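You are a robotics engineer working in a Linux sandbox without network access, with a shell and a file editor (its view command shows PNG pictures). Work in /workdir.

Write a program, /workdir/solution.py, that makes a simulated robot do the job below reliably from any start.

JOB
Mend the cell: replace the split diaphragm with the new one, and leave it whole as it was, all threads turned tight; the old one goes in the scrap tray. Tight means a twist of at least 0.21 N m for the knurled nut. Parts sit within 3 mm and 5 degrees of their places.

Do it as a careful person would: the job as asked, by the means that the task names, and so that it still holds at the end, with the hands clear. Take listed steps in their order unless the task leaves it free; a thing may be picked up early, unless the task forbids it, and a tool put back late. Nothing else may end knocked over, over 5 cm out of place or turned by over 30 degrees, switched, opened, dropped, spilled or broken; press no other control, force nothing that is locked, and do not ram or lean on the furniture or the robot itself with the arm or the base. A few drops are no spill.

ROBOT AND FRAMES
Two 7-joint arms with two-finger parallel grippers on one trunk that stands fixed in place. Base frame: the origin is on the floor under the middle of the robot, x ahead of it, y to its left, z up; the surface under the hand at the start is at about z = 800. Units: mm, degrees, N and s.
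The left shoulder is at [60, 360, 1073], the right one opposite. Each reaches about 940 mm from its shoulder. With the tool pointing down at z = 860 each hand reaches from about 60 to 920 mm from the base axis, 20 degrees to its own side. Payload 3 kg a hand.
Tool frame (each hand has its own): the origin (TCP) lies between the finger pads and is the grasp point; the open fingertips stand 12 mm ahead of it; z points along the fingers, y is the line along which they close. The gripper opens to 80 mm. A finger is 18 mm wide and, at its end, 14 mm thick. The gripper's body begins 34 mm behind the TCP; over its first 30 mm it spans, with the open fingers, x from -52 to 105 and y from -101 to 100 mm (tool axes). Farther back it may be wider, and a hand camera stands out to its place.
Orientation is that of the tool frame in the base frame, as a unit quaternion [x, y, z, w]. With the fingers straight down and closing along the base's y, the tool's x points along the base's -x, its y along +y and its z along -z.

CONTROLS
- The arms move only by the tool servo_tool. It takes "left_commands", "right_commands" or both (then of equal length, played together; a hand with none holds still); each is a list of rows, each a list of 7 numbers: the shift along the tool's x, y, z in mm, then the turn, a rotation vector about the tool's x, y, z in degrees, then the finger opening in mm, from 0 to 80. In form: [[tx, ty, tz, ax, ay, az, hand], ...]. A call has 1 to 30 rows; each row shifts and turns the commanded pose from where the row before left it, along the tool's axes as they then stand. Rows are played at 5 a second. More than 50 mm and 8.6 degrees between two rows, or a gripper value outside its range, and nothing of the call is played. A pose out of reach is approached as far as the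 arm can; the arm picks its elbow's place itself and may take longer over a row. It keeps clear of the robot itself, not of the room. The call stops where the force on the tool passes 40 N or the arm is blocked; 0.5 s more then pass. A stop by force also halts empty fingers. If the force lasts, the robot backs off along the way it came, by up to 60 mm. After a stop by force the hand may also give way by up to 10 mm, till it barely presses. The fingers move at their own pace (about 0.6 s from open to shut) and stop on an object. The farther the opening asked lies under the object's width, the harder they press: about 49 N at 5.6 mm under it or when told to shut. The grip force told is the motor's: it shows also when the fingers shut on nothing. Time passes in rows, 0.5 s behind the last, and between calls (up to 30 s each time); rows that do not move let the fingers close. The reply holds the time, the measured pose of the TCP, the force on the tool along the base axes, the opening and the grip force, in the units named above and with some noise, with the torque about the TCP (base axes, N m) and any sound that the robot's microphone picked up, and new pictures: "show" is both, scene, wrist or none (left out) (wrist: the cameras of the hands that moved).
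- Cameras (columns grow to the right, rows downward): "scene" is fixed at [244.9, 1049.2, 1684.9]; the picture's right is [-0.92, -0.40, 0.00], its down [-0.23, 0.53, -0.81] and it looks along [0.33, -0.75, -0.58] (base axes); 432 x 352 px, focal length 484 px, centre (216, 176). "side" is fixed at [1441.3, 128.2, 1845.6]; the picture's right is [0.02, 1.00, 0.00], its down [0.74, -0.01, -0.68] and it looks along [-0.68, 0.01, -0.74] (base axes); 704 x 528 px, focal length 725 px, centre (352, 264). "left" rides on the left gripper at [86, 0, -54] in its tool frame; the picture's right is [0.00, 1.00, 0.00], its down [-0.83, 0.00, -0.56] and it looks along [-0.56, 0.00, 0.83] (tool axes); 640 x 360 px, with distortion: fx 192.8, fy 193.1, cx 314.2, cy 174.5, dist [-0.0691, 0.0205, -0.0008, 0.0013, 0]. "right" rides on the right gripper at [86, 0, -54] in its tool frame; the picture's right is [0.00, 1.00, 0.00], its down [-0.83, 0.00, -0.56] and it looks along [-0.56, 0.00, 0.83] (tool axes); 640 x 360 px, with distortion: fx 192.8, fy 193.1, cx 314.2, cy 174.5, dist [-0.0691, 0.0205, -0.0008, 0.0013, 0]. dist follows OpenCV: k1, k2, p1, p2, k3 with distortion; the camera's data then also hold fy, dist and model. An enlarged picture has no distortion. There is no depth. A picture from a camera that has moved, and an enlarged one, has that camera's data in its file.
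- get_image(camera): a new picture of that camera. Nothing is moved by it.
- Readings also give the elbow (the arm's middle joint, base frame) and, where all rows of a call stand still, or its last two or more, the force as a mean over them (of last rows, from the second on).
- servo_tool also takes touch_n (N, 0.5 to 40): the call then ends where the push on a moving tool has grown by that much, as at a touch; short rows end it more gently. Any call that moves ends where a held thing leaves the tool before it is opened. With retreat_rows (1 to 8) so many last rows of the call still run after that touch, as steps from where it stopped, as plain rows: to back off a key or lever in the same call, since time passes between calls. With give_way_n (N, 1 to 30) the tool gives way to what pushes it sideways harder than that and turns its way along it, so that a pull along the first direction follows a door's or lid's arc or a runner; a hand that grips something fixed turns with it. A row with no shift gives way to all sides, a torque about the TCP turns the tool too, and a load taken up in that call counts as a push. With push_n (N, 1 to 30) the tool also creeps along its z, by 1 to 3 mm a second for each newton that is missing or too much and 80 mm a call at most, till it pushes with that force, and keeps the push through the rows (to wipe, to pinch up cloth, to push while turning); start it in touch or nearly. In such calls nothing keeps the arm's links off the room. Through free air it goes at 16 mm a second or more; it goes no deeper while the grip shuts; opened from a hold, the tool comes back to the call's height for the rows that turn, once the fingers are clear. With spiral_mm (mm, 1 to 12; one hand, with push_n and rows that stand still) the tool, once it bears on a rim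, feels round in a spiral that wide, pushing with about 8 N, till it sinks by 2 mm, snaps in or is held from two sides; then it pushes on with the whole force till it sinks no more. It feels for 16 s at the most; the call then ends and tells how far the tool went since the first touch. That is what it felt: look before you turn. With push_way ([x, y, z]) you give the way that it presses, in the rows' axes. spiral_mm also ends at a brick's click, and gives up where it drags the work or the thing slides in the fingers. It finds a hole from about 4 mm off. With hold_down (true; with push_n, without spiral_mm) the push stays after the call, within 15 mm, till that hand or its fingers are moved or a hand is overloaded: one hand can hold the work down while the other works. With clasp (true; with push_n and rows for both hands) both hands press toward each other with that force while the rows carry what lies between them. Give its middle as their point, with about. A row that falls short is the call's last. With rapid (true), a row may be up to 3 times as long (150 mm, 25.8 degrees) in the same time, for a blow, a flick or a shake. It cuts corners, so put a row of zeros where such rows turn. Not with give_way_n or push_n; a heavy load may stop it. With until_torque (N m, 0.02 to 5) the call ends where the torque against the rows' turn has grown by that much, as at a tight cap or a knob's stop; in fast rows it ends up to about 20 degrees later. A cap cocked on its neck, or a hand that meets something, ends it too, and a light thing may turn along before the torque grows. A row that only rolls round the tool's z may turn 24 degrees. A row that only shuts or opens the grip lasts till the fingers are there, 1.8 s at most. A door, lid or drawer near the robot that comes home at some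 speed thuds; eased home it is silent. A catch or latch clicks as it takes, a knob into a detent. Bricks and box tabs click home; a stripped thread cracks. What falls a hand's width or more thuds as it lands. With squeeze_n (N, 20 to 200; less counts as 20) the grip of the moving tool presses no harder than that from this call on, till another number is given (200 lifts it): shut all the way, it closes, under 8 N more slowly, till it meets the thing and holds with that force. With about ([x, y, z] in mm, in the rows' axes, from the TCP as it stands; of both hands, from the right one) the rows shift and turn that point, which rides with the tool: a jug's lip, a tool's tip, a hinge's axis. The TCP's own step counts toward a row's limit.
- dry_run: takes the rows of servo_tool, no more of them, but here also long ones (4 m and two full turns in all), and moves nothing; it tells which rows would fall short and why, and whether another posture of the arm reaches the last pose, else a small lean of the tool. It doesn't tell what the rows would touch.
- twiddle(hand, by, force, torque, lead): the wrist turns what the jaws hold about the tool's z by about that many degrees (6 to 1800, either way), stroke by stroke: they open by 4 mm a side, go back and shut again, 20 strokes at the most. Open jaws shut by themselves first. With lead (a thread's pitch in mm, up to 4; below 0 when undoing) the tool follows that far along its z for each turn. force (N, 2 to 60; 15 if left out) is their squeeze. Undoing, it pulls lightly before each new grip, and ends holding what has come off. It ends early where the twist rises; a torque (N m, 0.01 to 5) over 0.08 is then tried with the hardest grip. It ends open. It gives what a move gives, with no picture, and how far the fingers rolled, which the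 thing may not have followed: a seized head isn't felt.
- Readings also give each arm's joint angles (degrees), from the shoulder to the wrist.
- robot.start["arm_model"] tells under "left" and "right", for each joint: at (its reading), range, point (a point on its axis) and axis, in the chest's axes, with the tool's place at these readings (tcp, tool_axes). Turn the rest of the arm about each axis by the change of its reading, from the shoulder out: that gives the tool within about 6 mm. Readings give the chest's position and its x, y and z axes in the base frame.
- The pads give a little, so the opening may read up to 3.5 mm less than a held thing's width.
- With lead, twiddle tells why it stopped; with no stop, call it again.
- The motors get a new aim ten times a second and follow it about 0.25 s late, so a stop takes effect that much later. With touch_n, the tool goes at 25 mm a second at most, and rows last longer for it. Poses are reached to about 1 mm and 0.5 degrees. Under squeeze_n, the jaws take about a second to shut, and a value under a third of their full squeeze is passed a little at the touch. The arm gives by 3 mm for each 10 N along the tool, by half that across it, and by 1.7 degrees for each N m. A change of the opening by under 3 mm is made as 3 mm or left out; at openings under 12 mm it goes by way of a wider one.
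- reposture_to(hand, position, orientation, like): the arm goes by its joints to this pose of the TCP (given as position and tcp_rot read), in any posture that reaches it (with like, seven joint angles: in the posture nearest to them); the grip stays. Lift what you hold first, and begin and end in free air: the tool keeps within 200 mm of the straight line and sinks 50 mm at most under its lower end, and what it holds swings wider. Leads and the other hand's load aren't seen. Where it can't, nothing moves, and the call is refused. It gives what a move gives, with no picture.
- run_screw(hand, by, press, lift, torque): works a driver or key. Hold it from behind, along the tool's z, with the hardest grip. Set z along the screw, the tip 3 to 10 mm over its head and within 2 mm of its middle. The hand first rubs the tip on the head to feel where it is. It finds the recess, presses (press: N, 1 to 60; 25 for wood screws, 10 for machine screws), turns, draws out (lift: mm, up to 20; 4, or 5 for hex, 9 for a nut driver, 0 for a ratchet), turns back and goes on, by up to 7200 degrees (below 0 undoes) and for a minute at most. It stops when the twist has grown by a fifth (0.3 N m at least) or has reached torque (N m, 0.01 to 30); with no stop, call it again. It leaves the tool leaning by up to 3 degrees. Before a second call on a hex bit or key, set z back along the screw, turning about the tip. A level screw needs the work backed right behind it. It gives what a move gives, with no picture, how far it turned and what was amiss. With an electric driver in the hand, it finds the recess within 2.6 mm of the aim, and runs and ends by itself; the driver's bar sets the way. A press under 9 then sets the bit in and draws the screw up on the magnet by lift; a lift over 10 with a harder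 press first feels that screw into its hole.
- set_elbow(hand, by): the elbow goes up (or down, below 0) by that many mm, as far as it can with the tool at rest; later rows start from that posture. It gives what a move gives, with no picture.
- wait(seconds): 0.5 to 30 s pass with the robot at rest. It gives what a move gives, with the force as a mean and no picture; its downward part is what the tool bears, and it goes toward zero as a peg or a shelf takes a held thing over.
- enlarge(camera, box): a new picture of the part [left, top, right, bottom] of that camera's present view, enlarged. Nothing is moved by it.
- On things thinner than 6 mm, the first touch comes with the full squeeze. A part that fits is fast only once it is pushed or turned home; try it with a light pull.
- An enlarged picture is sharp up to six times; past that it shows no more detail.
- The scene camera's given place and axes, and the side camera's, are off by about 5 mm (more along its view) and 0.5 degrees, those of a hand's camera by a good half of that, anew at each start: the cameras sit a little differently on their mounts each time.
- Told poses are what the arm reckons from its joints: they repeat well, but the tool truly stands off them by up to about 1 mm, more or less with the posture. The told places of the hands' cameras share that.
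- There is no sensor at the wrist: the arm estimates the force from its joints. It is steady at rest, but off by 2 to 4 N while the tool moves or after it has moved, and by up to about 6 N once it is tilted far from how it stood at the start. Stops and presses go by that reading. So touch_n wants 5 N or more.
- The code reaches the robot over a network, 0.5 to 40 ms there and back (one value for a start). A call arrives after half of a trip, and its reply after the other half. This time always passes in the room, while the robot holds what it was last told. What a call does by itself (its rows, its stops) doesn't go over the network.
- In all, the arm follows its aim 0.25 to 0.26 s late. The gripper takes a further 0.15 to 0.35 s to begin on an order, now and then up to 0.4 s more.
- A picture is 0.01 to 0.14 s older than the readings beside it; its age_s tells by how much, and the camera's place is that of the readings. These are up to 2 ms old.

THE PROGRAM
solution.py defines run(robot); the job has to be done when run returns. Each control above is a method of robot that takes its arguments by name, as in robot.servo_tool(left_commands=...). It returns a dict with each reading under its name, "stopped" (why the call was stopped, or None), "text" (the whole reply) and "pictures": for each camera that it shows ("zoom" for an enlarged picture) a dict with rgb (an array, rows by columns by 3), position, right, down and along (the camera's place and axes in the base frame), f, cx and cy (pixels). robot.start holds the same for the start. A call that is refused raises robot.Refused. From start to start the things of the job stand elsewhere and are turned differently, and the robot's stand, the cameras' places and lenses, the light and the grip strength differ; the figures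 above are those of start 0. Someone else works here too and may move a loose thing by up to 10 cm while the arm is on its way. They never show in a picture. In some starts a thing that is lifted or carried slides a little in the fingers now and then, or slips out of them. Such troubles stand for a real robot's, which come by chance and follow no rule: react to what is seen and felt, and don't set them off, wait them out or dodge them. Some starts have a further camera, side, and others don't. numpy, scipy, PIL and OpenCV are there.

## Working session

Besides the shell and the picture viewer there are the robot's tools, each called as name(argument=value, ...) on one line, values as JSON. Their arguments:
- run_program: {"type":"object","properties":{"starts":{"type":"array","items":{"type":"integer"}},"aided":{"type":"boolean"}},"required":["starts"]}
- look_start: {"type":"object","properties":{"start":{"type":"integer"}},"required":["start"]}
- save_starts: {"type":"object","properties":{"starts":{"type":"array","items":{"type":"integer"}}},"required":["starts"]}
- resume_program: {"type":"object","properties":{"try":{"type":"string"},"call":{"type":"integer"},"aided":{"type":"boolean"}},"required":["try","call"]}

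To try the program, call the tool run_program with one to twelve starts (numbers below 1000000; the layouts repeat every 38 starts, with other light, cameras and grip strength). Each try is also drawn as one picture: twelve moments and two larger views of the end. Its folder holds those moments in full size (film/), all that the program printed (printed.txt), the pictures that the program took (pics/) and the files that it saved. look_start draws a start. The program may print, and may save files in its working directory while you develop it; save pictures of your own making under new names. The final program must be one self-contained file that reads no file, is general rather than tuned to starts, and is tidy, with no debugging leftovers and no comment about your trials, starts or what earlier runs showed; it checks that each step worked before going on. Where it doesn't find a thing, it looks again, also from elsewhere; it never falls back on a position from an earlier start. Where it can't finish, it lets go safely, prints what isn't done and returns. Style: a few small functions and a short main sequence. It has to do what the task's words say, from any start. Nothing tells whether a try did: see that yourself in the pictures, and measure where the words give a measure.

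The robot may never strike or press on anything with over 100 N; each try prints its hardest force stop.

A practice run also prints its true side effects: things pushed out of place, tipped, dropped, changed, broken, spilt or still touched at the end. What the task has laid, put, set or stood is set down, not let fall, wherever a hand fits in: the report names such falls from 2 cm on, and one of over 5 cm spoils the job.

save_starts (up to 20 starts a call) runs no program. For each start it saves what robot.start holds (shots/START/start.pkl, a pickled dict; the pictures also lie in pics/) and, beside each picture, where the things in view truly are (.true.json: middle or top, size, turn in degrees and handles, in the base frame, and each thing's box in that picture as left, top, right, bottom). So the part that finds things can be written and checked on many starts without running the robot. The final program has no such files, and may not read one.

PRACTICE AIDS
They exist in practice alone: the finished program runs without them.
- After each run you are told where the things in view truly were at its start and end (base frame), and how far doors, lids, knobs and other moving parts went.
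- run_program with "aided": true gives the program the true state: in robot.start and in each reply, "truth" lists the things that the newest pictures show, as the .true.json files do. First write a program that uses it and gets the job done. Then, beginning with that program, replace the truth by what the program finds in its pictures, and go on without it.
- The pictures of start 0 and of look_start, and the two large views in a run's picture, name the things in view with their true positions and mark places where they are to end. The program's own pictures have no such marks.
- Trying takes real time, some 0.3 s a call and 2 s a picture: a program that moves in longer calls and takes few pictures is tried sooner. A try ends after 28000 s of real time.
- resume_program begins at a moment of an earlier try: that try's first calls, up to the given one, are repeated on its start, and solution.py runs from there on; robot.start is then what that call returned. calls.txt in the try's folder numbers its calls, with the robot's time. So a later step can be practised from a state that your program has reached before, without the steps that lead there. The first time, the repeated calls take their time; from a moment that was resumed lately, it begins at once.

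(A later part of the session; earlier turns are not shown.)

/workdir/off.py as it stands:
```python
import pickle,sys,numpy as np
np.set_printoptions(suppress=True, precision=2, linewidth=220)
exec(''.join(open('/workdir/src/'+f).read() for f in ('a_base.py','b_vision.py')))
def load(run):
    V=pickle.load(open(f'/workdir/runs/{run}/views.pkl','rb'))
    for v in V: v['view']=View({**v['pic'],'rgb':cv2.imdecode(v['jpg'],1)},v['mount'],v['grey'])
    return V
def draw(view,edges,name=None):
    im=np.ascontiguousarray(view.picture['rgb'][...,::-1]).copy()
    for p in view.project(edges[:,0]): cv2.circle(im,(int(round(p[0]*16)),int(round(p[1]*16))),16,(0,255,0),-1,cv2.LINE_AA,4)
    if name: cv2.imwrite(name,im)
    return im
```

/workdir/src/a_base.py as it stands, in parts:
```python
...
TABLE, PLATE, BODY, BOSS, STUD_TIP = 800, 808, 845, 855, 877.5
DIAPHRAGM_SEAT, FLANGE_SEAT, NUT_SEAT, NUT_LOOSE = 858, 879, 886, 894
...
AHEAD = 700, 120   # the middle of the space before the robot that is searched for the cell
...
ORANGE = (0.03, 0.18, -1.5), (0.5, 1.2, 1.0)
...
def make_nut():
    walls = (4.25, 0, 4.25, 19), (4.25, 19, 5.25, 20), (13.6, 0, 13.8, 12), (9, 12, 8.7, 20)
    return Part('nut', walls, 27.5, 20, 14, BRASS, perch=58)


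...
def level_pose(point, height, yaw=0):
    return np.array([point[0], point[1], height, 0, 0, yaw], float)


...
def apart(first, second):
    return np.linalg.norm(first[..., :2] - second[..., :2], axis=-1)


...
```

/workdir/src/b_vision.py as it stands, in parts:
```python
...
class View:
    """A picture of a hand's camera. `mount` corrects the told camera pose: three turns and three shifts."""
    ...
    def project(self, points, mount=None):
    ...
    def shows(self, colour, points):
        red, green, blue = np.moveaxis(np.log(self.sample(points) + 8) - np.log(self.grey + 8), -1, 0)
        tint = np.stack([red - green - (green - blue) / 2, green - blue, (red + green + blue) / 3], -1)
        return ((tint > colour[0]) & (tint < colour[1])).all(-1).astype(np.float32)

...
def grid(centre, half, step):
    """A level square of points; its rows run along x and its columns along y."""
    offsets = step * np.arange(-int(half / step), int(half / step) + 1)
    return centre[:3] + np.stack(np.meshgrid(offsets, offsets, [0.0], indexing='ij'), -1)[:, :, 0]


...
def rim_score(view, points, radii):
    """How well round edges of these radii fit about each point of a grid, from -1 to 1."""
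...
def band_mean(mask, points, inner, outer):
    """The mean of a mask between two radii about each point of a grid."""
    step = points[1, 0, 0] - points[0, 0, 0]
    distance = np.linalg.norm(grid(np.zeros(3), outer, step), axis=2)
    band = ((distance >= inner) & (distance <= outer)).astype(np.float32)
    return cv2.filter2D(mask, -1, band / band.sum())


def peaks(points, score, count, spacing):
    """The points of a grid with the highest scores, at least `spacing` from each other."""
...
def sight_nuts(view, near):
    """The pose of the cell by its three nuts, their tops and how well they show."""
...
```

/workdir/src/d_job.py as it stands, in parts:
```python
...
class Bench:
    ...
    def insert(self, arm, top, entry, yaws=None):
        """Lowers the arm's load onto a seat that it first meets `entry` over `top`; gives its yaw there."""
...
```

View /tmp/m.png

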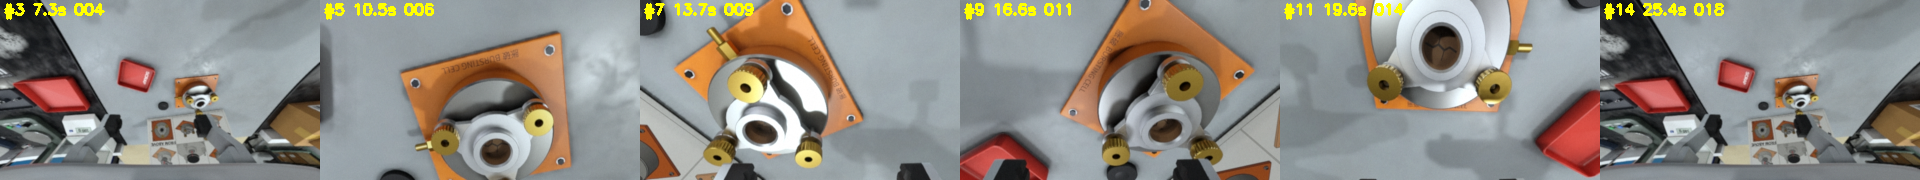

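```bash
cd /workdir && cat > /tmp/t2.py <<'EOF'
import sys; sys.path.insert(0,'/workdir')
from off import *
import glob
for p in sorted(glob.glob('/workdir/runs/*/views.pkl')):
    run=p.split('/')[-2]
    try: V=pickle.load(open(p,'rb'))[:2]
    except Exception as e: continue
    if len(V)<2 or not isinstance(V[0],dict) or V[0].get('n',99)>5 or V[0]['near'] is not None: continue
    out=[]
    for v in V: v['view']=View({**v['pic'],'rgb':cv2.imdecode(v['jpg'],1)},v['mount'],v['grey'])
    view=V[0]['view']; centre=level_pose(AHEAD,TABLE)
    points = grid(level_pose(centre, PLATE), 450, 3)
    orange = view.shows(ORANGE, points)
    score = band_mean(orange, points, 60, 95) - band_mean(orange, points, 125, 150)
    res=[(pt,)+sight_nuts(view, level_pose(pt, NUT_SEAT)) for pt in peaks(points, score, 5, 100)]
    res.sort(key=lambda r:-r[3]); pt,cell,tops,merit=res[0]
    def per(view,cell,tops):
        g=grid(level_pose(cell,NUT_SEAT),110,0.5); s=rim_score(view,g,make_nut().rims); return np.sort([s[apart(g,t)<1].max() for t in tops])
    c2,t2,m2=sight_nuts(V[1]['view'],cell)
    print(run,cell[[0,1,5]].round(),'plate off',(pt[:2]-cell[:2]).round(),'%.2f'%merit,per(view,cell,tops),'next %.2f'%max([r[3] for r in res if apart(r[1],cell)>10]+[0]),'| %.2f'%m2,per(V[1]['view'],c2,t2),flush=True)
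EOF
timeout 570 python3 /tmp/t2.py
```

```text
011_start0 [733. 160.  -6.] plate off [ 0. -6.] 0.72 [0.68 0.71 0.77] next 0.49 | 0.89 [0.88 0.89 0.89]
011_start12 [630.  70.   0.] plate off [ 0. -0.] 0.77 [0.72 0.8  0.8 ] next 0.26 | 0.88 [0.85 0.89 0.91]
011_start9 [752.  42.  -3.] plate off [6. 2.] 0.76 [0.72 0.76 0.79] next 0.54 | 0.89 [0.86 0.9  0.93]
012_start30 [726.  79.  -9.] plate off [ 6. -1.] 0.74 [0.72 0.75 0.76] next 0.53 | 0.88 [0.86 0.87 0.9 ]
013_start0 [733. 160.  -6.] plate off [ 0. -7.] 0.72 [0.69 0.71 0.77] next 0.49 | 0.89 [0.87 0.9  0.9 ]
013_start12 [630.  70.   0.] plate off [ 0. -0.] 0.77 [0.72 0.8  0.8 ] next 0.26 | 0.88 [0.86 0.89 0.91]
013_start23 [625. 226.   3.] plate off [3. 2.] 0.81 [0.76 0.84 0.85] next 0.37 | 0.89 [0.88 0.89 0.9 ]
016_start1 [646.  30.  -3.] plate off [6. 0.] 0.73 [0.72 0.73 0.74] next 0.20 | 0.89 [0.88 0.89 0.89]
016_start10 [648.  65.   0.] plate off [ 0. -2.] 0.77 [0.73 0.79 0.8 ] next 0.30 | 0.88 [0.87 0.88 0.89]
016_start13 [694. 102.  -3.] plate off [ 6. -2.] 0.76 [0.68 0.77 0.83] next 0.51 | 0.88 [0.86 0.88 0.91]
016_start2 [764. 220.   6.] plate off [ 2. -1.] 0.72 [0.7  0.73 0.74] next 0.50 | 0.89 [0.85 0.9  0.92]
016_start20 [749. 233.   0.] plate off [ 2. -2.] 0.76 [0.72 0.77 0.79] next 0.57 | 0.89 [0.88 0.89 0.91]
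016_start9 [752.  42.  -3.] plate off [2. 3.] 0.76 [0.73 0.74 0.81] next 0.53 | 0.89 [0.86 0.87 0.93]
018_start45 [779. 290.   6.] plate off [8. 4.] 0.45 [0.16 0.6  0.62] next 0.43 | 0.88 [0.86 0.89 0.9 ]
018_start46 [642. 108.  -3.] plate off [ 1. -2.] 0.71 [0.68 0.68 0.77] next 0.50 | 0.89 [0.88 0.9  0.9 ]
018_start47 [752.  47.  -6.] plate off [8. 1.] 0.69 [0.69 0.7  0.7 ] next 0.51 | 0.88 [0.86 0.88 0.9 ]
018_start50 [635.  64.   0.] plate off [-1. -1.] 0.77 [0.72 0.76 0.81] next 0.30 | 0.87 [0.86 0.88 0.89]
018_start57 [708. 157.   0.] plate off [10. -1.] 0.74 [0.67 0.72 0.84] next 0.53 | 0.89 [0.87 0.89 0.91]
018_start65 [738.  68.   0.] plate off [4. 2.] 0.67 [0.66 0.67 0.69] next 0.51 | 0.89 [0.88 0.89 0.91]
018_start67 [752. 172.  -3.] plate off [8. 2.] 0.76 [0.73 0.73 0.82] next 0.56 | 0.88 [0.86 0.87 0.91]
018_start70 [740. 108.   3.] plate off [8. 0.] 0.76 [0.72 0.77 0.8 ] next 0.54 | 0.89 [0.89 0.89 0.91]
018_start71 [648.  60.  -3.] plate off [ 1. -4.] 0.78 [0.72 0.8  0.82] next 0.38 | 0.90 [0.88 0.9  0.9 ]
018_start74 [659.   7.   3.] plate off [ 5. -1.] 0.81 [0.79 0.79 0.84] next 0.37 | 0.90 [0.88 0.89 0.93]
018_start75 [734.  -3.  -9.] plate off [ 6. -3.] 0.67 [0.66 0.67 0.68] next 0.49 | 0.87 [0.84 0.89 0.89]
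018_start76 [733. 154.  -6.] plate off [ 0. -7.] 0.75 [0.7  0.72 0.82] next 0.56 | 0.89 [0.87 0.88 0.91]
019_start0 [733. 160.  -6.] plate off [ 0. -7.] 0.72 [0.69 0.72 0.76] next 0.49 | 0.89 [0.87 0.89 0.9 ]
019_start13 [694. 102.  -3.] plate off [ 6. -2.] 0.75 [0.68 0.77 0.81] next 0.51 | 0.89 [0.87 0.89 0.9 ]
019_start23 [625. 226.   3.] plate off [3. 2.] 0.81 [0.76 0.84 0.85] next 0.37 | 0.89 [0.88 0.89 0.9 ]
019_start5 [721.  33.  -6.] plate off [6. 0.] 0.78 [0.74 0.8  0.8 ] next 0.23 | 0.89 [0.85 0.9  0.91]
020_start103 [734.  66.   0.] plate off [6. 0.] 0.76 [0.74 0.75 0.78] next 0.55 | 0.88 [0.87 0.88 0.89]
020_start46 [642. 108.  -3.] plate off [ 1. -2.] 0.71 [0.68 0.69 0.77] next 0.50 | 0.89 [0.88 0.89 0.91]
020_start65 [738.  68.   0.] plate off [4. 2.] 0.67 [0.66 0.67 0.69] next 0.51 | 0.89 [0.88 0.89 0.91]
020_start67 [752. 172.  -3.] plate off [8. 2.] 0.76 [0.71 0.74 0.82] next 0.55 | 0.88 [0.86 0.87 0.91]
020_start70 [740. 108.   3.] plate off [8. 0.] 0.75 [0.69 0.76 0.79] next 0.53 | 0.89 [0.88 0.89 0.9 ]
020_start74 [658.   7.   3.] plate off [6. 2.] 0.81 [0.79 0.79 0.85] next 0.38 | 0.90 [0.87 0.9  0.93]
020_start76 [734. 154.  -6.] plate off [ 2. -7.] 0.75 [0.71 0.72 0.82] next 0.56 | 0.88 [0.86 0.87 0.89]
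020_start85 [753.  41.  -6.] plate off [4. 1.] 0.73 [0.71 0.72 0.76] next 0.52 | 0.88 [0.85 0.89 0.89]
020_start86 [648.  66.   0.] plate off [ 1. -3.] 0.74 [0.69 0.76 0.77] next 0.47 | 0.89 [0.89 0.89 0.89]
020_start89 [700. 102.  -3.] plate off [ 6. -0.] 0.74 [0.69 0.74 0.79] next 0.50 | 0.87 [0.85 0.86 0.9 ]
020_start95 [711. 158.   0.] plate off [7. 1.] 0.70 [0.67 0.68 0.76] next 0.50 | 0.89 [0.87 0.88 0.9 ]
020_start96 [748. 232.   0.] plate off [-0. -2.] 0.78 [0.77 0.77 0.79] next 0.44 | 0.89 [0.87 0.9  0.9 ]
022_start0 [733. 160.  -6.] plate off [ 0. -7.] 0.72 [0.69 0.71 0.77] next 0.49 | 0.89 [0.87 0.89 0.9 ]
022_start12 [630.  70.   0.] plate off [ 1. -0.] 0.78 [0.74 0.79 0.81] next 0.26 | 0.89 [0.86 0.89 0.91]
022_start13 [694. 102.  -3.] plate off [ 6. -2.] 0.76 [0.69 0.77 0.82] next 0.51 | 0.88 [0.87 0.87 0.9 ]
022_start23 [625. 226.   3.] plate off [3. 2.] 0.81 [0.76 0.84 0.84] next 0.37 | 0.89 [0.87 0.88 0.91]
022_start25 [692. 174.  -3.] plate off [ 8. -2.] 0.76 [0.72 0.77 0.78] next 0.32 | 0.86 [0.83 0.86 0.9 ]
022_start30 [726.  79.  -9.] plate off [ 6. -1.] 0.75 [0.71 0.75 0.78] next 0.54 | 0.87 [0.85 0.86 0.9 ]
022_start7 [782. 286.   3.] plate off [6. 5.] 0.50 [0.18 0.65 0.69] next 0.47 | 0.87 [0.85 0.86 0.89]
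022_start8 [644. 108.  -3.] plate off [ 2. -3.] 0.72 [0.71 0.72 0.74] next 0.51 | 0.88 [0.86 0.87 0.89]
023_start1 [646.  30.  -3.] plate off [ 3. -0.] 0.73 [0.72 0.73 0.75] next 0.20 | 0.89 [0.88 0.89 0.9 ]
023_start10 [648.  65.   0.] plate off [ 1. -2.] 0.79 [0.74 0.79 0.83] next 0.31 | 0.88 [0.87 0.88 0.9 ]
023_start14 [649. 247.   3.] plate off [ 3. -1.] 0.77 [0.66 0.81 0.84] next 0.30 | 0.89 [0.88 0.89 0.9 ]
023_start17 [768. 265.   3.] plate off [ 6. -1.] 0.75 [0.72 0.76 0.78] next 0.41 | 0.85 [0.76 0.89 0.9 ]
023_start20 [749. 232.   0.] plate off [ 2. -2.] 0.76 [0.73 0.75 0.79] next 0.57 | 0.89 [0.88 0.88 0.9 ]
023_start27 [741.  62.   3.] plate off [-2.  1.] 0.76 [0.73 0.75 0.81] next 0.54 | 0.84 [0.79 0.86 0.87]
023_start29 [754. 172.  -3.] plate off [ 2. -2.] 0.75 [0.71 0.76 0.78] next 0.54 | 0.87 [0.85 0.88 0.89]
023_start3 [656.  28.  -6.] plate off [ 5. -2.] 0.80 [0.75 0.82 0.83] next 0.33 | 0.86 [0.83 0.85 0.89]
023_start30 [726.  79.  -9.] plate off [ 6. -1.] 0.76 [0.74 0.76 0.78] next 0.54 | 0.87 [0.86 0.87 0.89]
023_start34 [650. 215.   0.] plate off [2. 1.] 0.80 [0.76 0.8  0.83] next 0.34 | 0.89 [0.87 0.9  0.9 ]
023_start37 [732.  -5.  -9.] plate off [ 6. -1.] 0.69 [0.67 0.7  0.71] next 0.51 | 0.90 [0.89 0.9  0.91]
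023_start9 [752.  42.  -3.] plate off [2. 2.] 0.76 [0.71 0.76 0.79] next 0.54 | 0.89 [0.86 0.89 0.92]
025_start1 [646.  30.  -3.] plate off [3. 0.] 0.72 [0.7  0.71 0.74] next 0.20 | 0.90 [0.89 0.9  0.9 ]
025_start9 [751.  42.  -3.] plate off [3. 2.] 0.76 [0.73 0.76 0.79] next 0.54 | 0.89 [0.86 0.9  0.92]
027_start380 [726. 154.  -6.] plate off [ 4. -2.] 0.77 [0.74 0.74 0.83] next 0.55 | 0.87 [0.85 0.87 0.9 ]
027_start382 [759. 224.   6.] plate off [10. -2.] 0.74 [0.68 0.74 0.79] next 0.50 | 0.88 [0.86 0.89 0.91]
027_start387 [784. 290.   6.] plate off [ 6. -2.] 0.64 [0.6  0.64 0.7 ] next 0.38 | 0.81 [0.64 0.89 0.91]
027_start388 [644. 109.  -3.] plate off [ 2. -1.] 0.73 [0.7  0.71 0.78] next 0.48 | 0.89 [0.87 0.88 0.9 ]
027_start389 [746.  46.  -6.] plate off [ 5. -2.] 0.76 [0.74 0.77 0.77] next 0.56 | 0.89 [0.88 0.89 0.9 ]
027_start399 [710. 157.   0.] plate off [8. 2.] 0.69 [0.67 0.71 0.71] next 0.49 | 0.88 [0.84 0.89 0.89]
027_start400 [750. 236.   0.] plate off [ 4. -2.] 0.60 [0.58 0.61 0.62] next 0.47 | 0.86 [0.83 0.86 0.9 ]
027_start413 [646.  60.  -3.] plate off [ 4. -4.] 0.78 [0.72 0.8  0.81] next 0.24 | 0.88 [0.88 0.88 0.9 ]
027_start417 [736.  -7.  -9.] plate off [0. 1.] 0.68 [0.66 0.66 0.7 ] next 0.49 | 0.90 [0.88 0.9  0.91]
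029_start4 [650. -32.  -9.] plate off [ 2. -4.] 0.81 [0.8  0.81 0.81] next 0.33 | 0.89 [0.87 0.9  0.91]
029_start400 [750. 236.   0.] plate off [ 4. -2.] 0.60 [0.58 0.61 0.62] next 0.47 | 0.86 [0.83 0.86 0.89]
034_start761 [648.  32.  -3.] plate off [ 4. -2.] 0.77 [0.73 0.79 0.8 ] next 0.24 | 0.88 [0.86 0.89 0.9 ]
034_start763 [655.  26.  -6.] plate off [ 3. -2.] 0.78 [0.77 0.79 0.8 ] next 0.31 | 0.90 [0.89 0.89 0.92]
034_start764 [642. -35.  -9.] plate off [-2.  5.] 0.77 [0.76 0.76 0.78] next 0.16 | 0.88 [0.85 0.89 0.9 ]
034_start765 [716.  39.  -6.] plate off [ 8. -3.] 0.75 [0.75 0.75 0.75] next 0.20 | 0.89 [0.88 0.89 0.91]
034_start766 [685. 222.   0.] plate off [ 3. -2.] 0.75 [0.73 0.73 0.78] next 0.35 | 0.89 [0.88 0.88 0.91]
034_start771 [724. 100.   0.] plate off [12. -1.] 0.75 [0.68 0.77 0.79] next 0.51 | 0.87 [0.86 0.87 0.87]
034_start773 [699. 104.  -3.] plate off [ 4. -2.] 0.79 [0.73 0.81 0.83] next 0.53 | 0.88 [0.86 0.88 0.9 ]
034_start774 [647. 246.   3.] plate off [-1. -4.] 0.69 [0.59 0.74 0.74] next 0.30 | 0.87 [0.82 0.89 0.9 ]
034_start775 [624.  87.   0.] plate off [0. 0.] 0.82 [0.76 0.83 0.87] next 0.26 | 0.87 [0.85 0.88 0.89]
034_start776 [661. 140.  -6.] plate off [ 3. -5.] 0.66 [0.56 0.67 0.75] next 0.38 | 0.85 [0.77 0.89 0.9 ]
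034_start777 [766. 268.   3.] plate off [ 4. -0.] 0.67 [0.56 0.72 0.74] next 0.53 | 0.89 [0.88 0.88 0.91]
034_start778 [682. 146.   3.] plate off [ 6. -2.] 0.76 [0.73 0.75 0.81] next 0.51 | 0.88 [0.85 0.9  0.9 ]
035_start21 [674.  76.  -3.] plate off [ 2. -2.] 0.78 [0.73 0.8  0.82] next 0.55 | 0.88 [0.84 0.89 0.91]
035_start22 [642.  74.  -3.] plate off [ 1. -2.] 0.75 [0.68 0.77 0.79] next 0.49 | 0.88 [0.87 0.88 0.9 ]
035_start23 [625. 226.   3.] plate off [3. 2.] 0.81 [0.76 0.84 0.85] next 0.37 | 0.89 [0.88 0.88 0.9 ]
035_start24 [780. 236.   0.] plate off [ 8. -6.] 0.74 [0.71 0.75 0.76] next 0.42 | 0.85 [0.73 0.9  0.91]
035_start25 [692. 174.  -3.] plate off [ 8. -3.] 0.75 [0.71 0.76 0.79] next 0.31 | 0.86 [0.82 0.87 0.88]
035_start26 [642. 126.   6.] plate off [1. 0.] 0.80 [0.79 0.79 0.81] next 0.28 | 0.87 [0.84 0.88 0.9 ]
035_start27 [740.  62.   0.] plate off [-2.  1.] 0.76 [0.73 0.76 0.8 ] next 0.55 | 0.85 [0.81 0.86 0.89]
035_start28 [725.  72.  -9.] plate off [ 5. -3.] 0.72 [0.66 0.71 0.79] next 0.28 | 0.87 [0.85 0.86 0.89]
035_start30 [726.  79.  -9.] plate off [ 6. -1.] 0.74 [0.72 0.75 0.76] next 0.53 | 0.88 [0.86 0.87 0.9 ]
035_start31 [625. -24.  -6.] plate off [ 6. -0.] 0.81 [0.8  0.8  0.84] next 0.24 | 0.88 [0.87 0.88 0.9 ]
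035_start32 [744. 108.   3.] plate off [10.  0.] 0.78 [0.75 0.77 0.81] next 0.57 | 0.89 [0.87 0.9  0.9 ]
035_start34 [650. 214.   0.] plate off [2. 2.] 0.79 [0.76 0.79 0.83] next 0.35 | 0.89 [0.87 0.9  0.91]
036_start0 [733. 160.  -6.] plate off [ 0. -7.] 0.72 [0.69 0.72 0.76] next 0.49 | 0.89 [0.87 0.9  0.91]
036_start12 [630.  70.   0.] plate off [ 0. -0.] 0.78 [0.73 0.8  0.81] next 0.27 | 0.88 [0.85 0.88 0.91]
036_start2 [764. 220.   6.] plate off [ 2. -1.] 0.71 [0.68 0.71 0.73] next 0.52 | 0.89 [0.87 0.88 0.92]
036_start20 [748. 233.   0.] plate off [ 2. -2.] 0.76 [0.73 0.74 0.81] next 0.56 | 0.89 [0.88 0.88 0.9 ]
036_start21 [672.  74.   0.] plate off [4. 1.] 0.80 [0.76 0.81 0.83] next 0.56 | 0.87 [0.84 0.88 0.89]
036_start22 [642.  74.  -3.] plate off [ 1. -2.] 0.75 [0.68 0.77 0.79] next 0.49 | 0.88 [0.88 0.88 0.89]
036_start24 [780. 236.   0.] plate off [ 8. -2.] 0.74 [0.73 0.74 0.76] next 0.41 | 0.85 [0.75 0.89 0.91]
036_start25 [692. 174.  -3.] plate off [ 8. -2.] 0.76 [0.73 0.75 0.79] next 0.31 | 0.86 [0.82 0.87 0.89]
036_start31 [625. -24.  -6.] plate off [ 6. -0.] 0.83 [0.82 0.83 0.84] next 0.24 | 0.88 [0.87 0.89 0.89]
036_start37 [732.  -5.  -9.] plate off [ 6. -4.] 0.68 [0.67 0.68 0.7 ] next 0.50 | 0.90 [0.89 0.9  0.91]
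036_start7 [782. 290.   9.] plate off [5. 0.] 0.51 [0.17 0.67 0.7 ] next 0.48 | 0.86 [0.86 0.86 0.87]
036_start9 [752.  42.  -3.] plate off [2. 2.] 0.76 [0.74 0.75 0.79] next 0.55 | 0.89 [0.85 0.9  0.93]
037_start781 [674.  72.  -3.] plate off [ 4. -3.] 0.78 [0.75 0.78 0.82] next 0.58 | 0.89 [0.88 0.89 0.89]
037_start782 [642.  78.  -3.] plate off [4. 0.] 0.78 [0.72 0.8  0.81] next 0.51 | 0.87 [0.86 0.87 0.89]
037_start783 [627. 223.   3.] plate off [ 1. -1.] 0.71 [0.65 0.68 0.8 ] next 0.34 | 0.88 [0.85 0.89 0.91]
037_start784 [784. 230.   0.] plate off [ 6. -2.] 0.62 [0.6  0.63 0.64] next 0.45 | 0.87 [0.85 0.86 0.88]
037_start785 [695. 170.  -3.] plate off [8. 1.] 0.76 [0.74 0.76 0.78] next 0.51 | 0.85 [0.82 0.86 0.89]
037_start786 [640. 128.   6.] plate off [4. 2.] 0.71 [0.7  0.7  0.74] next 0.22 | 0.90 [0.89 0.9  0.9 ]
037_start787 [732.  66.   0.] plate off [ 6. -0.] 0.72 [0.68 0.73 0.74] next 0.52 | 0.90 [0.89 0.89 0.91]
037_start788 [724.  82.  -9.] plate off [ 6. -2.] 0.67 [0.64 0.68 0.68] next 0.51 | 0.86 [0.83 0.85 0.89]
037_start790 [722.  81.  -9.] plate off [4. 0.] 0.71 [0.69 0.71 0.72] next 0.52 | 0.89 [0.88 0.88 0.91]
037_start791 [631. -18.  -6.] plate off [ 6. -0.] 0.76 [0.74 0.75 0.8 ] next 0.28 | 0.90 [0.89 0.9  0.9 ]
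037_start792 [740. 106.   3.] plate off [ 8. -0.] 0.72 [0.7  0.72 0.74] next 0.54 | 0.89 [0.87 0.89 0.9 ]
037_start794 [650. 208.   0.] plate off [ 2. -1.] 0.72 [0.69 0.71 0.74] next 0.49 | 0.90 [0.89 0.9  0.92]
039_start1902 [753. 215.   6.] plate off [ 7. -2.] 0.65 [0.61 0.66 0.68] next 0.48 | 0.87 [0.87 0.87 0.88]
039_start1904 [642. -32.  -9.] plate off [ 4. -4.] 0.78 [0.78 0.78 0.79] next 0.33 | 0.89 [0.89 0.89 0.9 ]
039_start1907 [781. 289.   9.] plate off [6. 2.] 0.53 [0.18 0.7  0.71] next 0.50 | 0.88 [0.88 0.88 0.89]
039_start1909 [749.  45.  -6.] plate off [ 8. -3.] 0.76 [0.73 0.77 0.79] next 0.54 | 0.88 [0.86 0.86 0.9 ]
039_start1913 [698. 100.  -3.] plate off [ 6. -2.] 0.78 [0.73 0.79 0.82] next 0.53 | 0.89 [0.87 0.89 0.9 ]
039_start1916 [661. 140.  -6.] plate off [3. 0.] 0.75 [0.75 0.75 0.76] next 0.52 | 0.88 [0.87 0.87 0.91]
039_start1919 [712. 156.   0.] plate off [ 6. -0.] 0.75 [0.72 0.72 0.81] next 0.53 | 0.88 [0.87 0.88 0.89]
039_start1922 [643.  78.  -3.] plate off [3. 0.] 0.78 [0.74 0.8  0.81] next 0.21 | 0.90 [0.87 0.9  0.91]
039_start1925 [693. 172.  -3.] plate off [7. 2.] 0.73 [0.71 0.72 0.76] next 0.50 | 0.89 [0.86 0.9  0.91]
039_start1929 [754. 174.  -3.] plate off [ 6. -6.] 0.65 [0.64 0.64 0.68] next 0.46 | 0.87 [0.84 0.87 0.91]
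039_start1933 [650.  58.  -3.] plate off [ 2. -2.] 0.82 [0.76 0.84 0.85] next 0.33 | 0.90 [0.88 0.9  0.92]
039_start1936 [660.   8.   3.] plate off [7. 2.] 0.78 [0.76 0.77 0.82] next 0.42 | 0.91 [0.89 0.91 0.94]
043_start3812 [632.  62.   0.] plate off [-0. -2.] 0.77 [0.72 0.79 0.81] next 0.27 | 0.88 [0.85 0.87 0.9 ]
047_start2281 [650.  32.  -3.] plate off [ 4. -2.] 0.80 [0.76 0.81 0.83] next 0.24 | 0.87 [0.84 0.89 0.9 ]
047_start2283 [656.  28.  -6.] plate off [ 4. -4.] 0.77 [0.71 0.8  0.81] next 0.32 | 0.88 [0.88 0.88 0.89]
047_start2285 [716.  40.  -6.] plate off [ 5. -0.] 0.71 [0.7  0.7  0.73] next 0.16 | 0.90 [0.88 0.9  0.91]
047_start2288 [640. 112.  -3.] plate off [ 0. -2.] 0.72 [0.69 0.73 0.74] next 0.50 | 0.87 [0.86 0.86 0.89]
047_start2290 [656.  66.   0.] plate off [ 2. -0.] 0.79 [0.74 0.8  0.82] next 0.29 | 0.88 [0.85 0.88 0.9 ]
047_start2292 [632.  68.   0.] plate off [-0. -2.] 0.75 [0.69 0.77 0.8 ] next 0.24 | 0.89 [0.88 0.89 0.92]
047_start2294 [650. 250.   3.] plate off [ 2. -1.] 0.66 [0.56 0.71 0.72] next 0.24 | 0.88 [0.87 0.87 0.9 ]
047_start2297 [774. 270.   3.] plate off [ 4. -0.] 0.73 [0.65 0.76 0.79] next 0.55 | 0.88 [0.85 0.88 0.91]
047_start2301 [672.  72.  -3.] plate off [ 4. -2.] 0.75 [0.69 0.75 0.79] next 0.54 | 0.89 [0.88 0.9  0.9 ]
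047_start2307 [732.  70.   0.] plate off [ 7. -1.] 0.75 [0.74 0.74 0.77] next 0.54 | 0.88 [0.86 0.88 0.89]
047_start2311 [626. -18.  -6.] plate off [8. 2.] 0.83 [0.8  0.84 0.85] next 0.23 | 0.90 [0.88 0.9  0.92]
047_start2315 [669. 164.  -6.] plate off [ 4. -2.] 0.78 [0.75 0.77 0.81] next 0.54 | 0.90 [0.88 0.9  0.92]
054_start4560 [728. 154.  -6.] plate off [ 2. -8.] 0.76 [0.7  0.76 0.83] next 0.55 | 0.88 [0.87 0.88 0.89]
054_start4562 [760. 228.   6.] plate off [ 6. -0.] 0.72 [0.71 0.71 0.75] next 0.52 | 0.88 [0.86 0.89 0.9 ]
054_start4567 [728. 284. -51.] plate off [58. 10.] 0.46 [-0.02  0.6   0.62] next 0.31 | 0.59 [0.08 0.78 0.93]
054_start4569 [750.  46.  -6.] plate off [ 6. -0.] 0.72 [0.72 0.72 0.73] next 0.54 | 0.89 [0.87 0.89 0.91]
054_start4573 [698. 102.  -3.] plate off [4. 0.] 0.79 [0.75 0.79 0.83] next 0.26 | 0.89 [0.88 0.89 0.91]
054_start4579 [713. 158.   0.] plate off [8. 2.] 0.73 [0.7  0.74 0.75] next 0.51 | 0.87 [0.85 0.85 0.89]
054_start4580 [748. 232.   0.] plate off [ 9. -8.] 0.71 [0.67 0.71 0.75] next 0.36 | 0.86 [0.83 0.86 0.88]
054_start4589 [750. 172.  -3.] plate off [ 6. -0.] 0.72 [0.69 0.71 0.77] next 0.53 | 0.89 [0.87 0.88 0.91]
054_start4592 [740. 106.   3.] plate off [8. 2.] 0.76 [0.73 0.75 0.8 ] next 0.53 | 0.89 [0.88 0.89 0.89]
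054_start4593 [645.  59.  -3.] plate off [ 4. -2.] 0.76 [0.73 0.77 0.78] next 0.35 | 0.89 [0.88 0.9  0.9 ]
054_start4596 [656.   5.   3.] plate off [6. 1.] 0.83 [0.79 0.81 0.89] next 0.37 | 0.90 [0.89 0.89 0.93]
054_start4597 [732.   0.  -9.] plate off [4. 3.] 0.68 [0.67 0.68 0.68] next 0.49 | 0.86 [0.82 0.88 0.89]
```

```bash
cd /workdir && grep -n "DROP\|SETB\|TRUTH\|LIKELY" runs/054_start4579/log.txt | sed -e "s/  */ /g; s/array//g" | cut -c1-190 | tail -n 110 | head -70
```

```text
611:1375.5 TRUTH [('knurled n', [766.0, 161.0, 876.0], 0), ('knurled n', [333.0, 170.0, 812.0], 59), ('knurled n', [684.0, 206.0, 876.0], 0)]
612:1375.5 LIKELY #600 nut [([715.88, 201.24, 865. ])]
617:1396.3 TRUTH [('knurled n', [766.0, 161.0, 876.0], 0), ('knurled n', [333.0, 170.0, 812.0], 59), ('knurled n', [684.0, 206.0, 876.0], 0)]
618:1396.3 LIKELY #606 nut []
619:1396.3 SETBACK the nut is nowhere to be seen
623:1401.8 TRUTH [('knurled n', [766.0, 161.0, 876.0], 0), ('knurled n', [333.0, 170.0, 812.0], 59), ('knurled n', [684.0, 206.0, 876.0], 0)]
624:1401.8 LIKELY #610 nut [([774.38, 180.24, 865. ]), ([834.38, 174.24, 810. ])]
633:1440.0 TRUTH [('knurled n', [766.0, 161.0, 876.0], 0), ('knurled n', [333.0, 170.0, 812.0], 59), ('knurled n', [684.0, 206.0, 876.0], 0)]
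634:1440.0 LIKELY #621 nut []
636:1444.1 TRUTH [('knurled n', [766.0, 161.0, 876.0], 0), ('knurled n', [333.0, 170.0, 812.0], 59), ('knurled n', [684.0, 206.0, 876.0], 0)]
637:1444.1 LIKELY #623 nut [([690.38, 231.24, 865. ])]
642:1463.2 TRUTH [('knurled n', [766.0, 161.0, 876.0], 0), ('knurled n', [333.0, 170.0, 812.0], 59), ('knurled n', [684.0, 206.0, 876.0], 0)]
643:1463.2 LIKELY #629 nut [([ 978.38, -164.76, 810. ])]
654:1507.0 TRUTH [('knurled n', [766.0, 161.0, 876.0], 0), ('knurled n', [333.0, 170.0, 812.0], 59), ('knurled n', [684.0, 206.0, 876.0], 0)]
655:1507.0 LIKELY #641 nut []
658:1513.5 TRUTH [('knurled n', [766.0, 161.0, 876.0], 0), ('knurled n', [333.0, 170.0, 812.0], 59), ('knurled n', [684.0, 206.0, 876.0], 0)]
659:1513.5 LIKELY #644 nut []
661:1518.2 TRUTH [('knurled n', [766.0, 161.0, 876.0], 0), ('knurled n', [333.0, 170.0, 812.0], 59), ('knurled n', [684.0, 206.0, 876.0], 0)]
662:1518.2 LIKELY #646 nut []
663:1518.2 SETBACK the nut is nowhere to be seen
667:1523.7 TRUTH [('knurled n', [766.0, 161.0, 876.0], 0), ('knurled n', [333.0, 170.0, 812.0], 59), ('knurled n', [684.0, 206.0, 876.0], 0)]
668:1523.7 LIKELY #650 nut []
670:1527.1 TRUTH [('knurled n', [766.0, 161.0, 876.0], 0), ('knurled n', [333.0, 170.0, 812.0], 59), ('knurled n', [684.0, 206.0, 876.0], 0)]
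671:1527.1 LIKELY #652 nut []
673:1531.1 TRUTH [('knurled n', [766.0, 161.0, 876.0], 0), ('knurled n', [333.0, 170.0, 812.0], 59), ('knurled n', [684.0, 206.0, 876.0], 0)]
674:1531.1 LIKELY #654 nut [([706.88, 87.24, 810. ]), ([696.38, 81.24, 865. ])]
684:1567.1 TRUTH [('knurled n', [766.0, 161.0, 876.0], 0), ('knurled n', [333.0, 170.0, 812.0], 59), ('knurled n', [684.0, 206.0, 876.0], 0)]
685:1567.1 LIKELY #666 nut []
687:1572.2 TRUTH [('knurled n', [766.0, 161.0, 876.0], 0), ('knurled n', [333.0, 170.0, 812.0], 59), ('knurled n', [684.0, 206.0, 876.0], 0)]
688:1572.2 LIKELY #668 nut []
690:1577.7 TRUTH [('knurled n', [766.0, 161.0, 876.0], 0), ('knurled n', [333.0, 170.0, 812.0], 59), ('knurled n', [684.0, 206.0, 876.0], 0)]
691:1577.7 LIKELY #670 nut []
693:1582.5 TRUTH [('knurled n', [766.0, 161.0, 876.0], 0), ('knurled n', [333.0, 170.0, 812.0], 59), ('knurled n', [684.0, 206.0, 876.0], 0)]
694:1582.5 LIKELY #672 nut []
695:1582.5 SETBACK the nut is nowhere to be seen
699:1587.9 TRUTH [('knurled n', [766.0, 161.0, 876.0], 0), ('knurled n', [333.0, 170.0, 812.0], 59), ('knurled n', [684.0, 206.0, 876.0], 0)]
700:1587.9 LIKELY #676 nut [([855.38, 163.74, 810. ])]
705:1609.9 TRUTH [('knurled n', [766.0, 161.0, 876.0], 0), ('knurled n', [333.0, 170.0, 812.0], 59), ('knurled n', [684.0, 206.0, 876.0], 0)]
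706:1609.9 LIKELY #682 nut []
708:1614.0 TRUTH [('knurled n', [766.0, 161.0, 876.0], 0), ('knurled n', [333.0, 170.0, 812.0], 59), ('knurled n', [684.0, 206.0, 876.0], 0)]
709:1614.0 LIKELY #684 nut []
711:1618.3 TRUTH [('knurled n', [766.0, 161.0, 876.0], 0), ('knurled n', [333.0, 170.0, 812.0], 59), ('knurled n', [684.0, 206.0, 876.0], 0)]
712:1618.3 LIKELY #686 nut [([699.38, 184.74, 865. ]), ([790.88, 154.74, 865. ]), ([817.88, 129.24, 810. ])]
725:1672.2 TRUTH [('knurled n', [766.0, 161.0, 876.0], 0), ('knurled n', [333.0, 170.0, 812.0], 59), ('knurled n', [684.0, 206.0, 876.0], 0)]
726:1672.2 LIKELY #702 nut []
728:1677.7 TRUTH [('knurled n', [766.0, 161.0, 876.0], 0), ('knurled n', [333.0, 170.0, 812.0], 59), ('knurled n', [684.0, 206.0, 876.0], 0)]
729:1677.7 LIKELY #704 nut []
731:1682.4 TRUTH [('knurled n', [766.0, 161.0, 876.0], 0), ('knurled n', [333.0, 170.0, 812.0], 59), ('knurled n', [684.0, 206.0, 876.0], 0)]
732:1682.4 LIKELY #706 nut [([ 969.38, -128.76, 810. ])]
739:1699.6 SETBACK the nut is nowhere to be seen
745:1721.1 TRUTH [('knurled n', [766.0, 161.0, 876.0], 0), ('knurled n', [333.0, 170.0, 812.0], 59), ('knurled n', [684.0, 206.0, 876.0], 0)]
746:1721.1 LIKELY #719 nut []
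748:1724.5 TRUTH [('knurled n', [766.0, 161.0, 876.0], 0), ('knurled n', [333.0, 170.0, 812.0], 59), ('knurled n', [684.0, 206.0, 876.0], 0)]
749:1724.5 LIKELY #721 nut [([717.38, 61.74, 810. ]), ([ 858.38, -127.26, 810. ])]
762:1779.6 TRUTH [('knurled n', [766.0, 161.0, 876.0], 0), ('knurled n', [333.0, 170.0, 812.0], 59), ('knurled n', [684.0, 206.0, 876.0], 0)]
763:1779.6 LIKELY #736 nut []
766:1784.7 TRUTH [('knurled n', [766.0, 161.0, 876.0], 0), ('knurled n', [333.0, 170.0, 812.0], 59), ('knurled n', [684.0, 206.0, 876.0], 0)]
767:1784.7 LIKELY #739 nut [([ 910.88, -128.76, 810. ])]
777:1822.0 TRUTH [('knurled n', [766.0, 161.0, 876.0], 0), ('knurled n', [333.0, 170.0, 812.0], 59), ('knurled n', [684.0, 206.0, 876.0], 0)]
778:1822.0 LIKELY #750 nut []
781:1829.0 TRUTH [('knurled n', [766.0, 161.0, 876.0], 0), ('knurled n', [333.0, 170.0, 812.0], 59), ('knurled n', [684.0, 206.0, 876.0], 0)]
782:1829.0 LIKELY #753 nut []
784:1833.9 TRUTH [('knurled n', [766.0, 161.0, 876.0], 0), ('knurled n', [333.0, 170.0, 812.0], 59), ('knurled n', [684.0, 206.0, 876.0], 0)]
785:1833.9 LIKELY #755 nut []
786:1833.9 SETBACK the nut is nowhere to be seen
790:1839.4 TRUTH [('knurled n', [766.0, 161.0, 876.0], 0), ('knurled n', [333.0, 170.0, 812.0], 59), ('knurled n', [684.0, 206.0, 876.0], 0)]
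791:1839.4 LIKELY #759 nut []
793:1842.9 TRUTH [('knurled n', [766.0, 161.0, 876.0], 0), ('knurled n', [333.0, 170.0, 812.0], 59), ('knurled n', [684.0, 206.0, 876.0], 0)]
794:1842.9 LIKELY #761 nut [([657.38, 175.74, 865. ]), ([709.88, 226.74, 865. ])]
802:1876.7 TRUTH [('knurled n', [766.0, 161.0, 876.0], 0), ('knurled n', [333.0, 170.0, 812.0], 59), ('knurled n', [684.0, 206.0, 876.0], 0)]
```

```bash
cd /workdir && grep -n "DROP\|SETB\|SIGHT\|LIKELY" runs/054_start4579/log.txt | sed -e "s/  */ /g; s/array//g" | cut -c1-200 | awk -F: '$1>440 && $1<612'; grep -n "LIKELY.*\[3[0-9][0-9]\." runs/054_start4579/log.txt | cut -c1-150; cat vw2.py
```

```text
443: 851.0 SIGHT #428 nut 1 near [684.74 205.33 894. ] -> OK mid [685.75 205.31 883.28] tilt [1. 0.] yaw -0 q88% e10 [('knurled n', [684.0, 206.0, 883.0], 0)]
481: 928.9 SIGHT #466 nut 1 near [684.74 205.33 886. ] -> OK mid [684.83 205.07 876.02] tilt [ 1. -1.] yaw 0 q84% e10 [('knurled n', [684.0, 206.0, 876.0], 0)]
486: 935.8 SIGHT #470 nut 1 near [607.97 382.7 819.65] -> OK mid [607.82 382.64 810.02] tilt [ 0. -80.] yaw 242 q91% e10 [('knurled n', [607.0, 383.0, 810.0], 0)]
493: 948.0 DROP nut at [-53.78 47.86 932.3 ]
496: 949.6 SETBACK the nut slipped out of the fingers
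501: 954.5 LIKELY #482 nut [([718.88, 67.74, 810. ]), ([679.88, 88.74, 865. ]), ([712.88, 211.74, 865. ])]
504: 961.0 SIGHT #486 nut 2 near [718.88 67.74 816. ] -> NONE mid [737.44 68.58 814.91] tilt [ 91. -92.] yaw 267 q22% e4 rival 90 3.5 []
507: 976.8 SIGHT #490 nut 2 near [679.88 88.74 871. ] -> NONE mid [687.9 111.17 853.74] tilt [ 7. -69.] yaw 253 q55% e9 rival 165 5.9 []
510: 992.0 SIGHT #494 nut 2 near [712.88 211.74 871. ] -> NONE mid [690.56 208.52 867.93] tilt [22. 17.] yaw 373 q47% e7 rival 47 6.0 [('knurled n', [684.0, 206.0, 876.0], 0)]
513:1005.5 LIKELY #496 nut [([694.88, 229.74, 865. ]), ([753.38, 258.24, 810. ]), ([778.88, 183.24, 865. ])]
516:1012.3 SIGHT #500 nut 2 near [694.88 229.74 871. ] -> NONE mid [687.43 208.09 873.7 ] tilt [15. 62.] yaw 73 q53% e9 rival 51 5.4 [('knurled n', [684.0, 206.0, 876.0], 0)]
519:1028.9 SIGHT #504 nut 2 near [753.38 258.24 816. ] -> NONE mid [755.77 246.49 814.87] tilt [ 95. -92.] yaw 267 q21% e4 rival 56 3.4 []
522:1044.9 SIGHT #508 nut 2 near [778.88 183.24 871. ] -> NONE mid [767.18 162.02 876.55] tilt [10. 83.] yaw 73 q60% e10 rival 38 6.0 [('knurled n', [766.0, 161.0, 876.0], 0)]
525:1058.2 LIKELY #510 nut [([712.88, 87.24, 810. ]), ([711.38, 81.24, 865. ]), ([672.38, 225.24, 865. ])]
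528:1064.5 SIGHT #514 nut 2 near [712.88 87.24 816. ] -> NONE mid [725.45 104.38 837.14] tilt [100. -82.] yaw 283 q24% e4 rival 107 3.5 []
531:1080.0 SIGHT #518 nut 2 near [711.38 81.24 871. ] -> NONE mid [693.71 79.99 856.08] tilt [148. 23.] yaw 382 q19% e4 rival 69 3.7 []
534:1096.3 SIGHT #522 nut 2 near [672.38 225.24 871. ] -> NONE mid [685.49 205.68 875.33] tilt [ 0. 81.] yaw 223 q82% e13 rival 174 5.3 [('knurled n', [684.0, 206.0, 876.0], 0)]
537:1109.4 LIKELY #524 nut [([700.88, 186.24, 865. ]), ([790.88, 153.24, 865. ]), ([ 979.88, -143.76, 810. ])]
540:1115.6 SIGHT #528 nut 2 near [700.88 186.24 871. ] -> NONE mid [686.97 203.37 876.12] tilt [ 17. -42.] yaw 313 q60% e9 rival 38 5.9 [('knurled n', [684.0, 206.0, 876.0], 0)]
543:1131.3 SIGHT #532 nut 2 near [790.88 153.24 871. ] -> NONE mid [767.92 159.47 875.63] tilt [ 6. -33.] yaw 343 q70% e11 rival 34 6.7 [('knurled n', [766.0, 161.0, 876.0], 0)]
548:1157.3 SIGHT #538 nut 2 near [ 979.88 -143.76 816. ] -> NONE mid [ 959.09 -127.84 815.98] tilt [ 89. -88.] yaw 267 q21% e4 rival 110 2.4 []
553:1180.9 LIKELY #542 nut []
557:1187.3 LIKELY #545 nut [([ 928.88, -128.76, 810. ])]
562:1199.7 SIGHT #551 nut 2 near [ 928.88 -128.76 816. ] -> NONE mid [ 910.79 -118.57 832.19] tilt [106. 120.] yaw 136 q20% e3 rival 86 2.4 []
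567:1222.8 LIKELY #555 nut []
568:1222.8 SETBACK the nut is nowhere to be seen
573:1228.2 LIKELY #559 nut [([717.38, 67.74, 810. ]), ([676.88, 90.24, 865. ]), ([759.38, 211.74, 810. ])]
576:1235.1 SIGHT #563 nut 2 near [717.38 67.74 816. ] -> NONE mid [709.1 68.78 814.27] tilt [102. 18.] yaw 376 q25% e4 rival 74 3.8 []
580:1252.7 SIGHT #568 nut 2 near [676.88 90.24 871. ] -> NONE mid [687.09 112.13 856.3 ] tilt [ 3. -79.] yaw 223 q53% e8 rival 37 7.1 []
583:1269.5 SIGHT #572 nut 2 near [759.38 211.74 816. ] -> NONE mid [738.24 204.61 835.4 ] tilt [ 116. -118.] yaw 243 q23% e4 rival 75 3.4 []
586:1284.5 LIKELY #574 nut [([660.38, 135.24, 865. ]), ([712.88, 223.74, 865. ])]
590:1292.0 SIGHT #579 nut 2 near [660.38 135.24 871. ] -> NONE mid [680.18 131.04 857.92] tilt [ 88. 167.] yaw 167 q26% e5 rival 128 4.4 []
594:1310.0 SIGHT #584 nut 2 near [712.88 223.74 871. ] -> NONE mid [707.64 220.96 866.09] tilt [ 75. -91.] yaw 270 q29% e4 rival 121 4.1 [('knurled n', [684.0, 206.0, 876.0], 0)]
597:1324.0 LIKELY #586 nut []
600:1328.2 LIKELY #588 nut [([808.88, 100.74, 810. ])]
603:1335.8 SIGHT #592 nut 2 near [808.88 100.74 816. ] -> NONE mid [789.94 87.42 820.08] tilt [116. 138.] yaw 153 q16% e3 rival 98 2.5 []
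606:1352.8 LIKELY #594 nut [([730.88, 82.74, 810. ])]
609:1360.3 SIGHT #598 nut 2 near [730.88 82.74 816. ] -> NONE mid [730.63 77.26 831.01] tilt [95. 97.] yaw 105 q21% e4 rival 160 3.5 []
# python3 vw2.py RUN:n RUN:n ... : montage of saved views, plain
exec(open('/workdir/off.py').read())
ims=[]; cache={}
for a in sys.argv[1:]:
    run,n=a.split(':')
    if run not in cache: cache={run:load(run)}
    for v in cache[run]:
        if v['n']==int(n):
            im=cv2.resize(np.ascontiguousarray(v['view'].picture['rgb'][...,::-1]),(640,360)); cv2.putText(im,a,(5,20),0,0.6,(0,255,255),2); ims.append(im)
c=min(len(ims),2 if len(ims)<5 else 3)
while len(ims)%c: ims.append(ims[0]*0)
cv2.imwrite('/tmp/m.png',np.vstack([np.hstack(ims[i:i+c]) for i in range(0,len(ims),c)]))
```

```bash
cd /workdir && cat > /tmp/t3.py <<'EOF'
import sys; sys.path.insert(0,'/workdir')
from off import *
V={v['n']:v for v in load('054_start4579')}
ims=[]; P=np.array([333.,170,812]); part=make_nut()
for n in (482,496,510,524,542,545):
    view=V[n]['view']; im=np.ascontiguousarray(view.picture['rgb'][...,::-1]).copy(); u,v=view.project(P).round().astype(int)
    pad=cv2.copyMakeBorder(im,200,200,200,200,0); crop=cv2.resize(pad[v+180:v+220,u+180:u+220],(160,160),interpolation=cv2.INTER_CUBIC)
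    cv2.circle(im,(int(u),int(v)),20,(0,255,0),1); im[-160:,:160]=crop; ims.append(im)
    points = grid(level_pose(P, TABLE + part.height), 60, 1.5)
    colour, radius = view.shows(part.colour, points), part.width / 2
    around = band_mean(colour, points, radius + 8, radius + 16)
    patch = band_mean(colour, points, [0, *part.rims][-2], radius) - around / 2
    k=np.unravel_index(patch.argmax(),patch.shape)
    print(n,V[n]['hand'],u,v,'patch',patch.max(),points[k],'around',around[k],view.grey)
cv2.imwrite('/tmp/m.png',np.vstack([np.hstack(ims[i:i+3]) for i in (0,3)]))
EOF
python3 /tmp/t3.py
```

```text
482 [ 558.9   206.6  1099.     -0.12   -0.23    0.46] 285 -100 patch 0.0 [273. 110. 820.] around 0.0 [154. 154. 147.]
496 [ 492.2    80.2  1100.4    -0.34   -0.12   -0.23] 383 -16 patch 0.0 [273. 110. 820.] around 0.0 [154. 154. 147.]Traceback (most recent call last):
  File "/tmp/t3.py", line 7, in <module>
    pad=cv2.copyMakeBorder(im,200,200,200,200,0); crop=cv2.resize(pad[v+180:v+220,u+180:u+220],(160,160),interpolation=cv2.INTER_CUBIC)
                                                       ~~~~~~~~~~^^^^^^^^^^^^^^^^^^^^^^^^^^^^^^^^^^^^^^^^^^^^^^^^^^^^^^^^^^^^^^^^^^^^^^
cv2.error: OpenCV(4.12.0) /io/opencv/modules/imgproc/src/resize.cpp:4208: error: (-215:Assertion failed) !ssize.empty() in function 'resize'
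```

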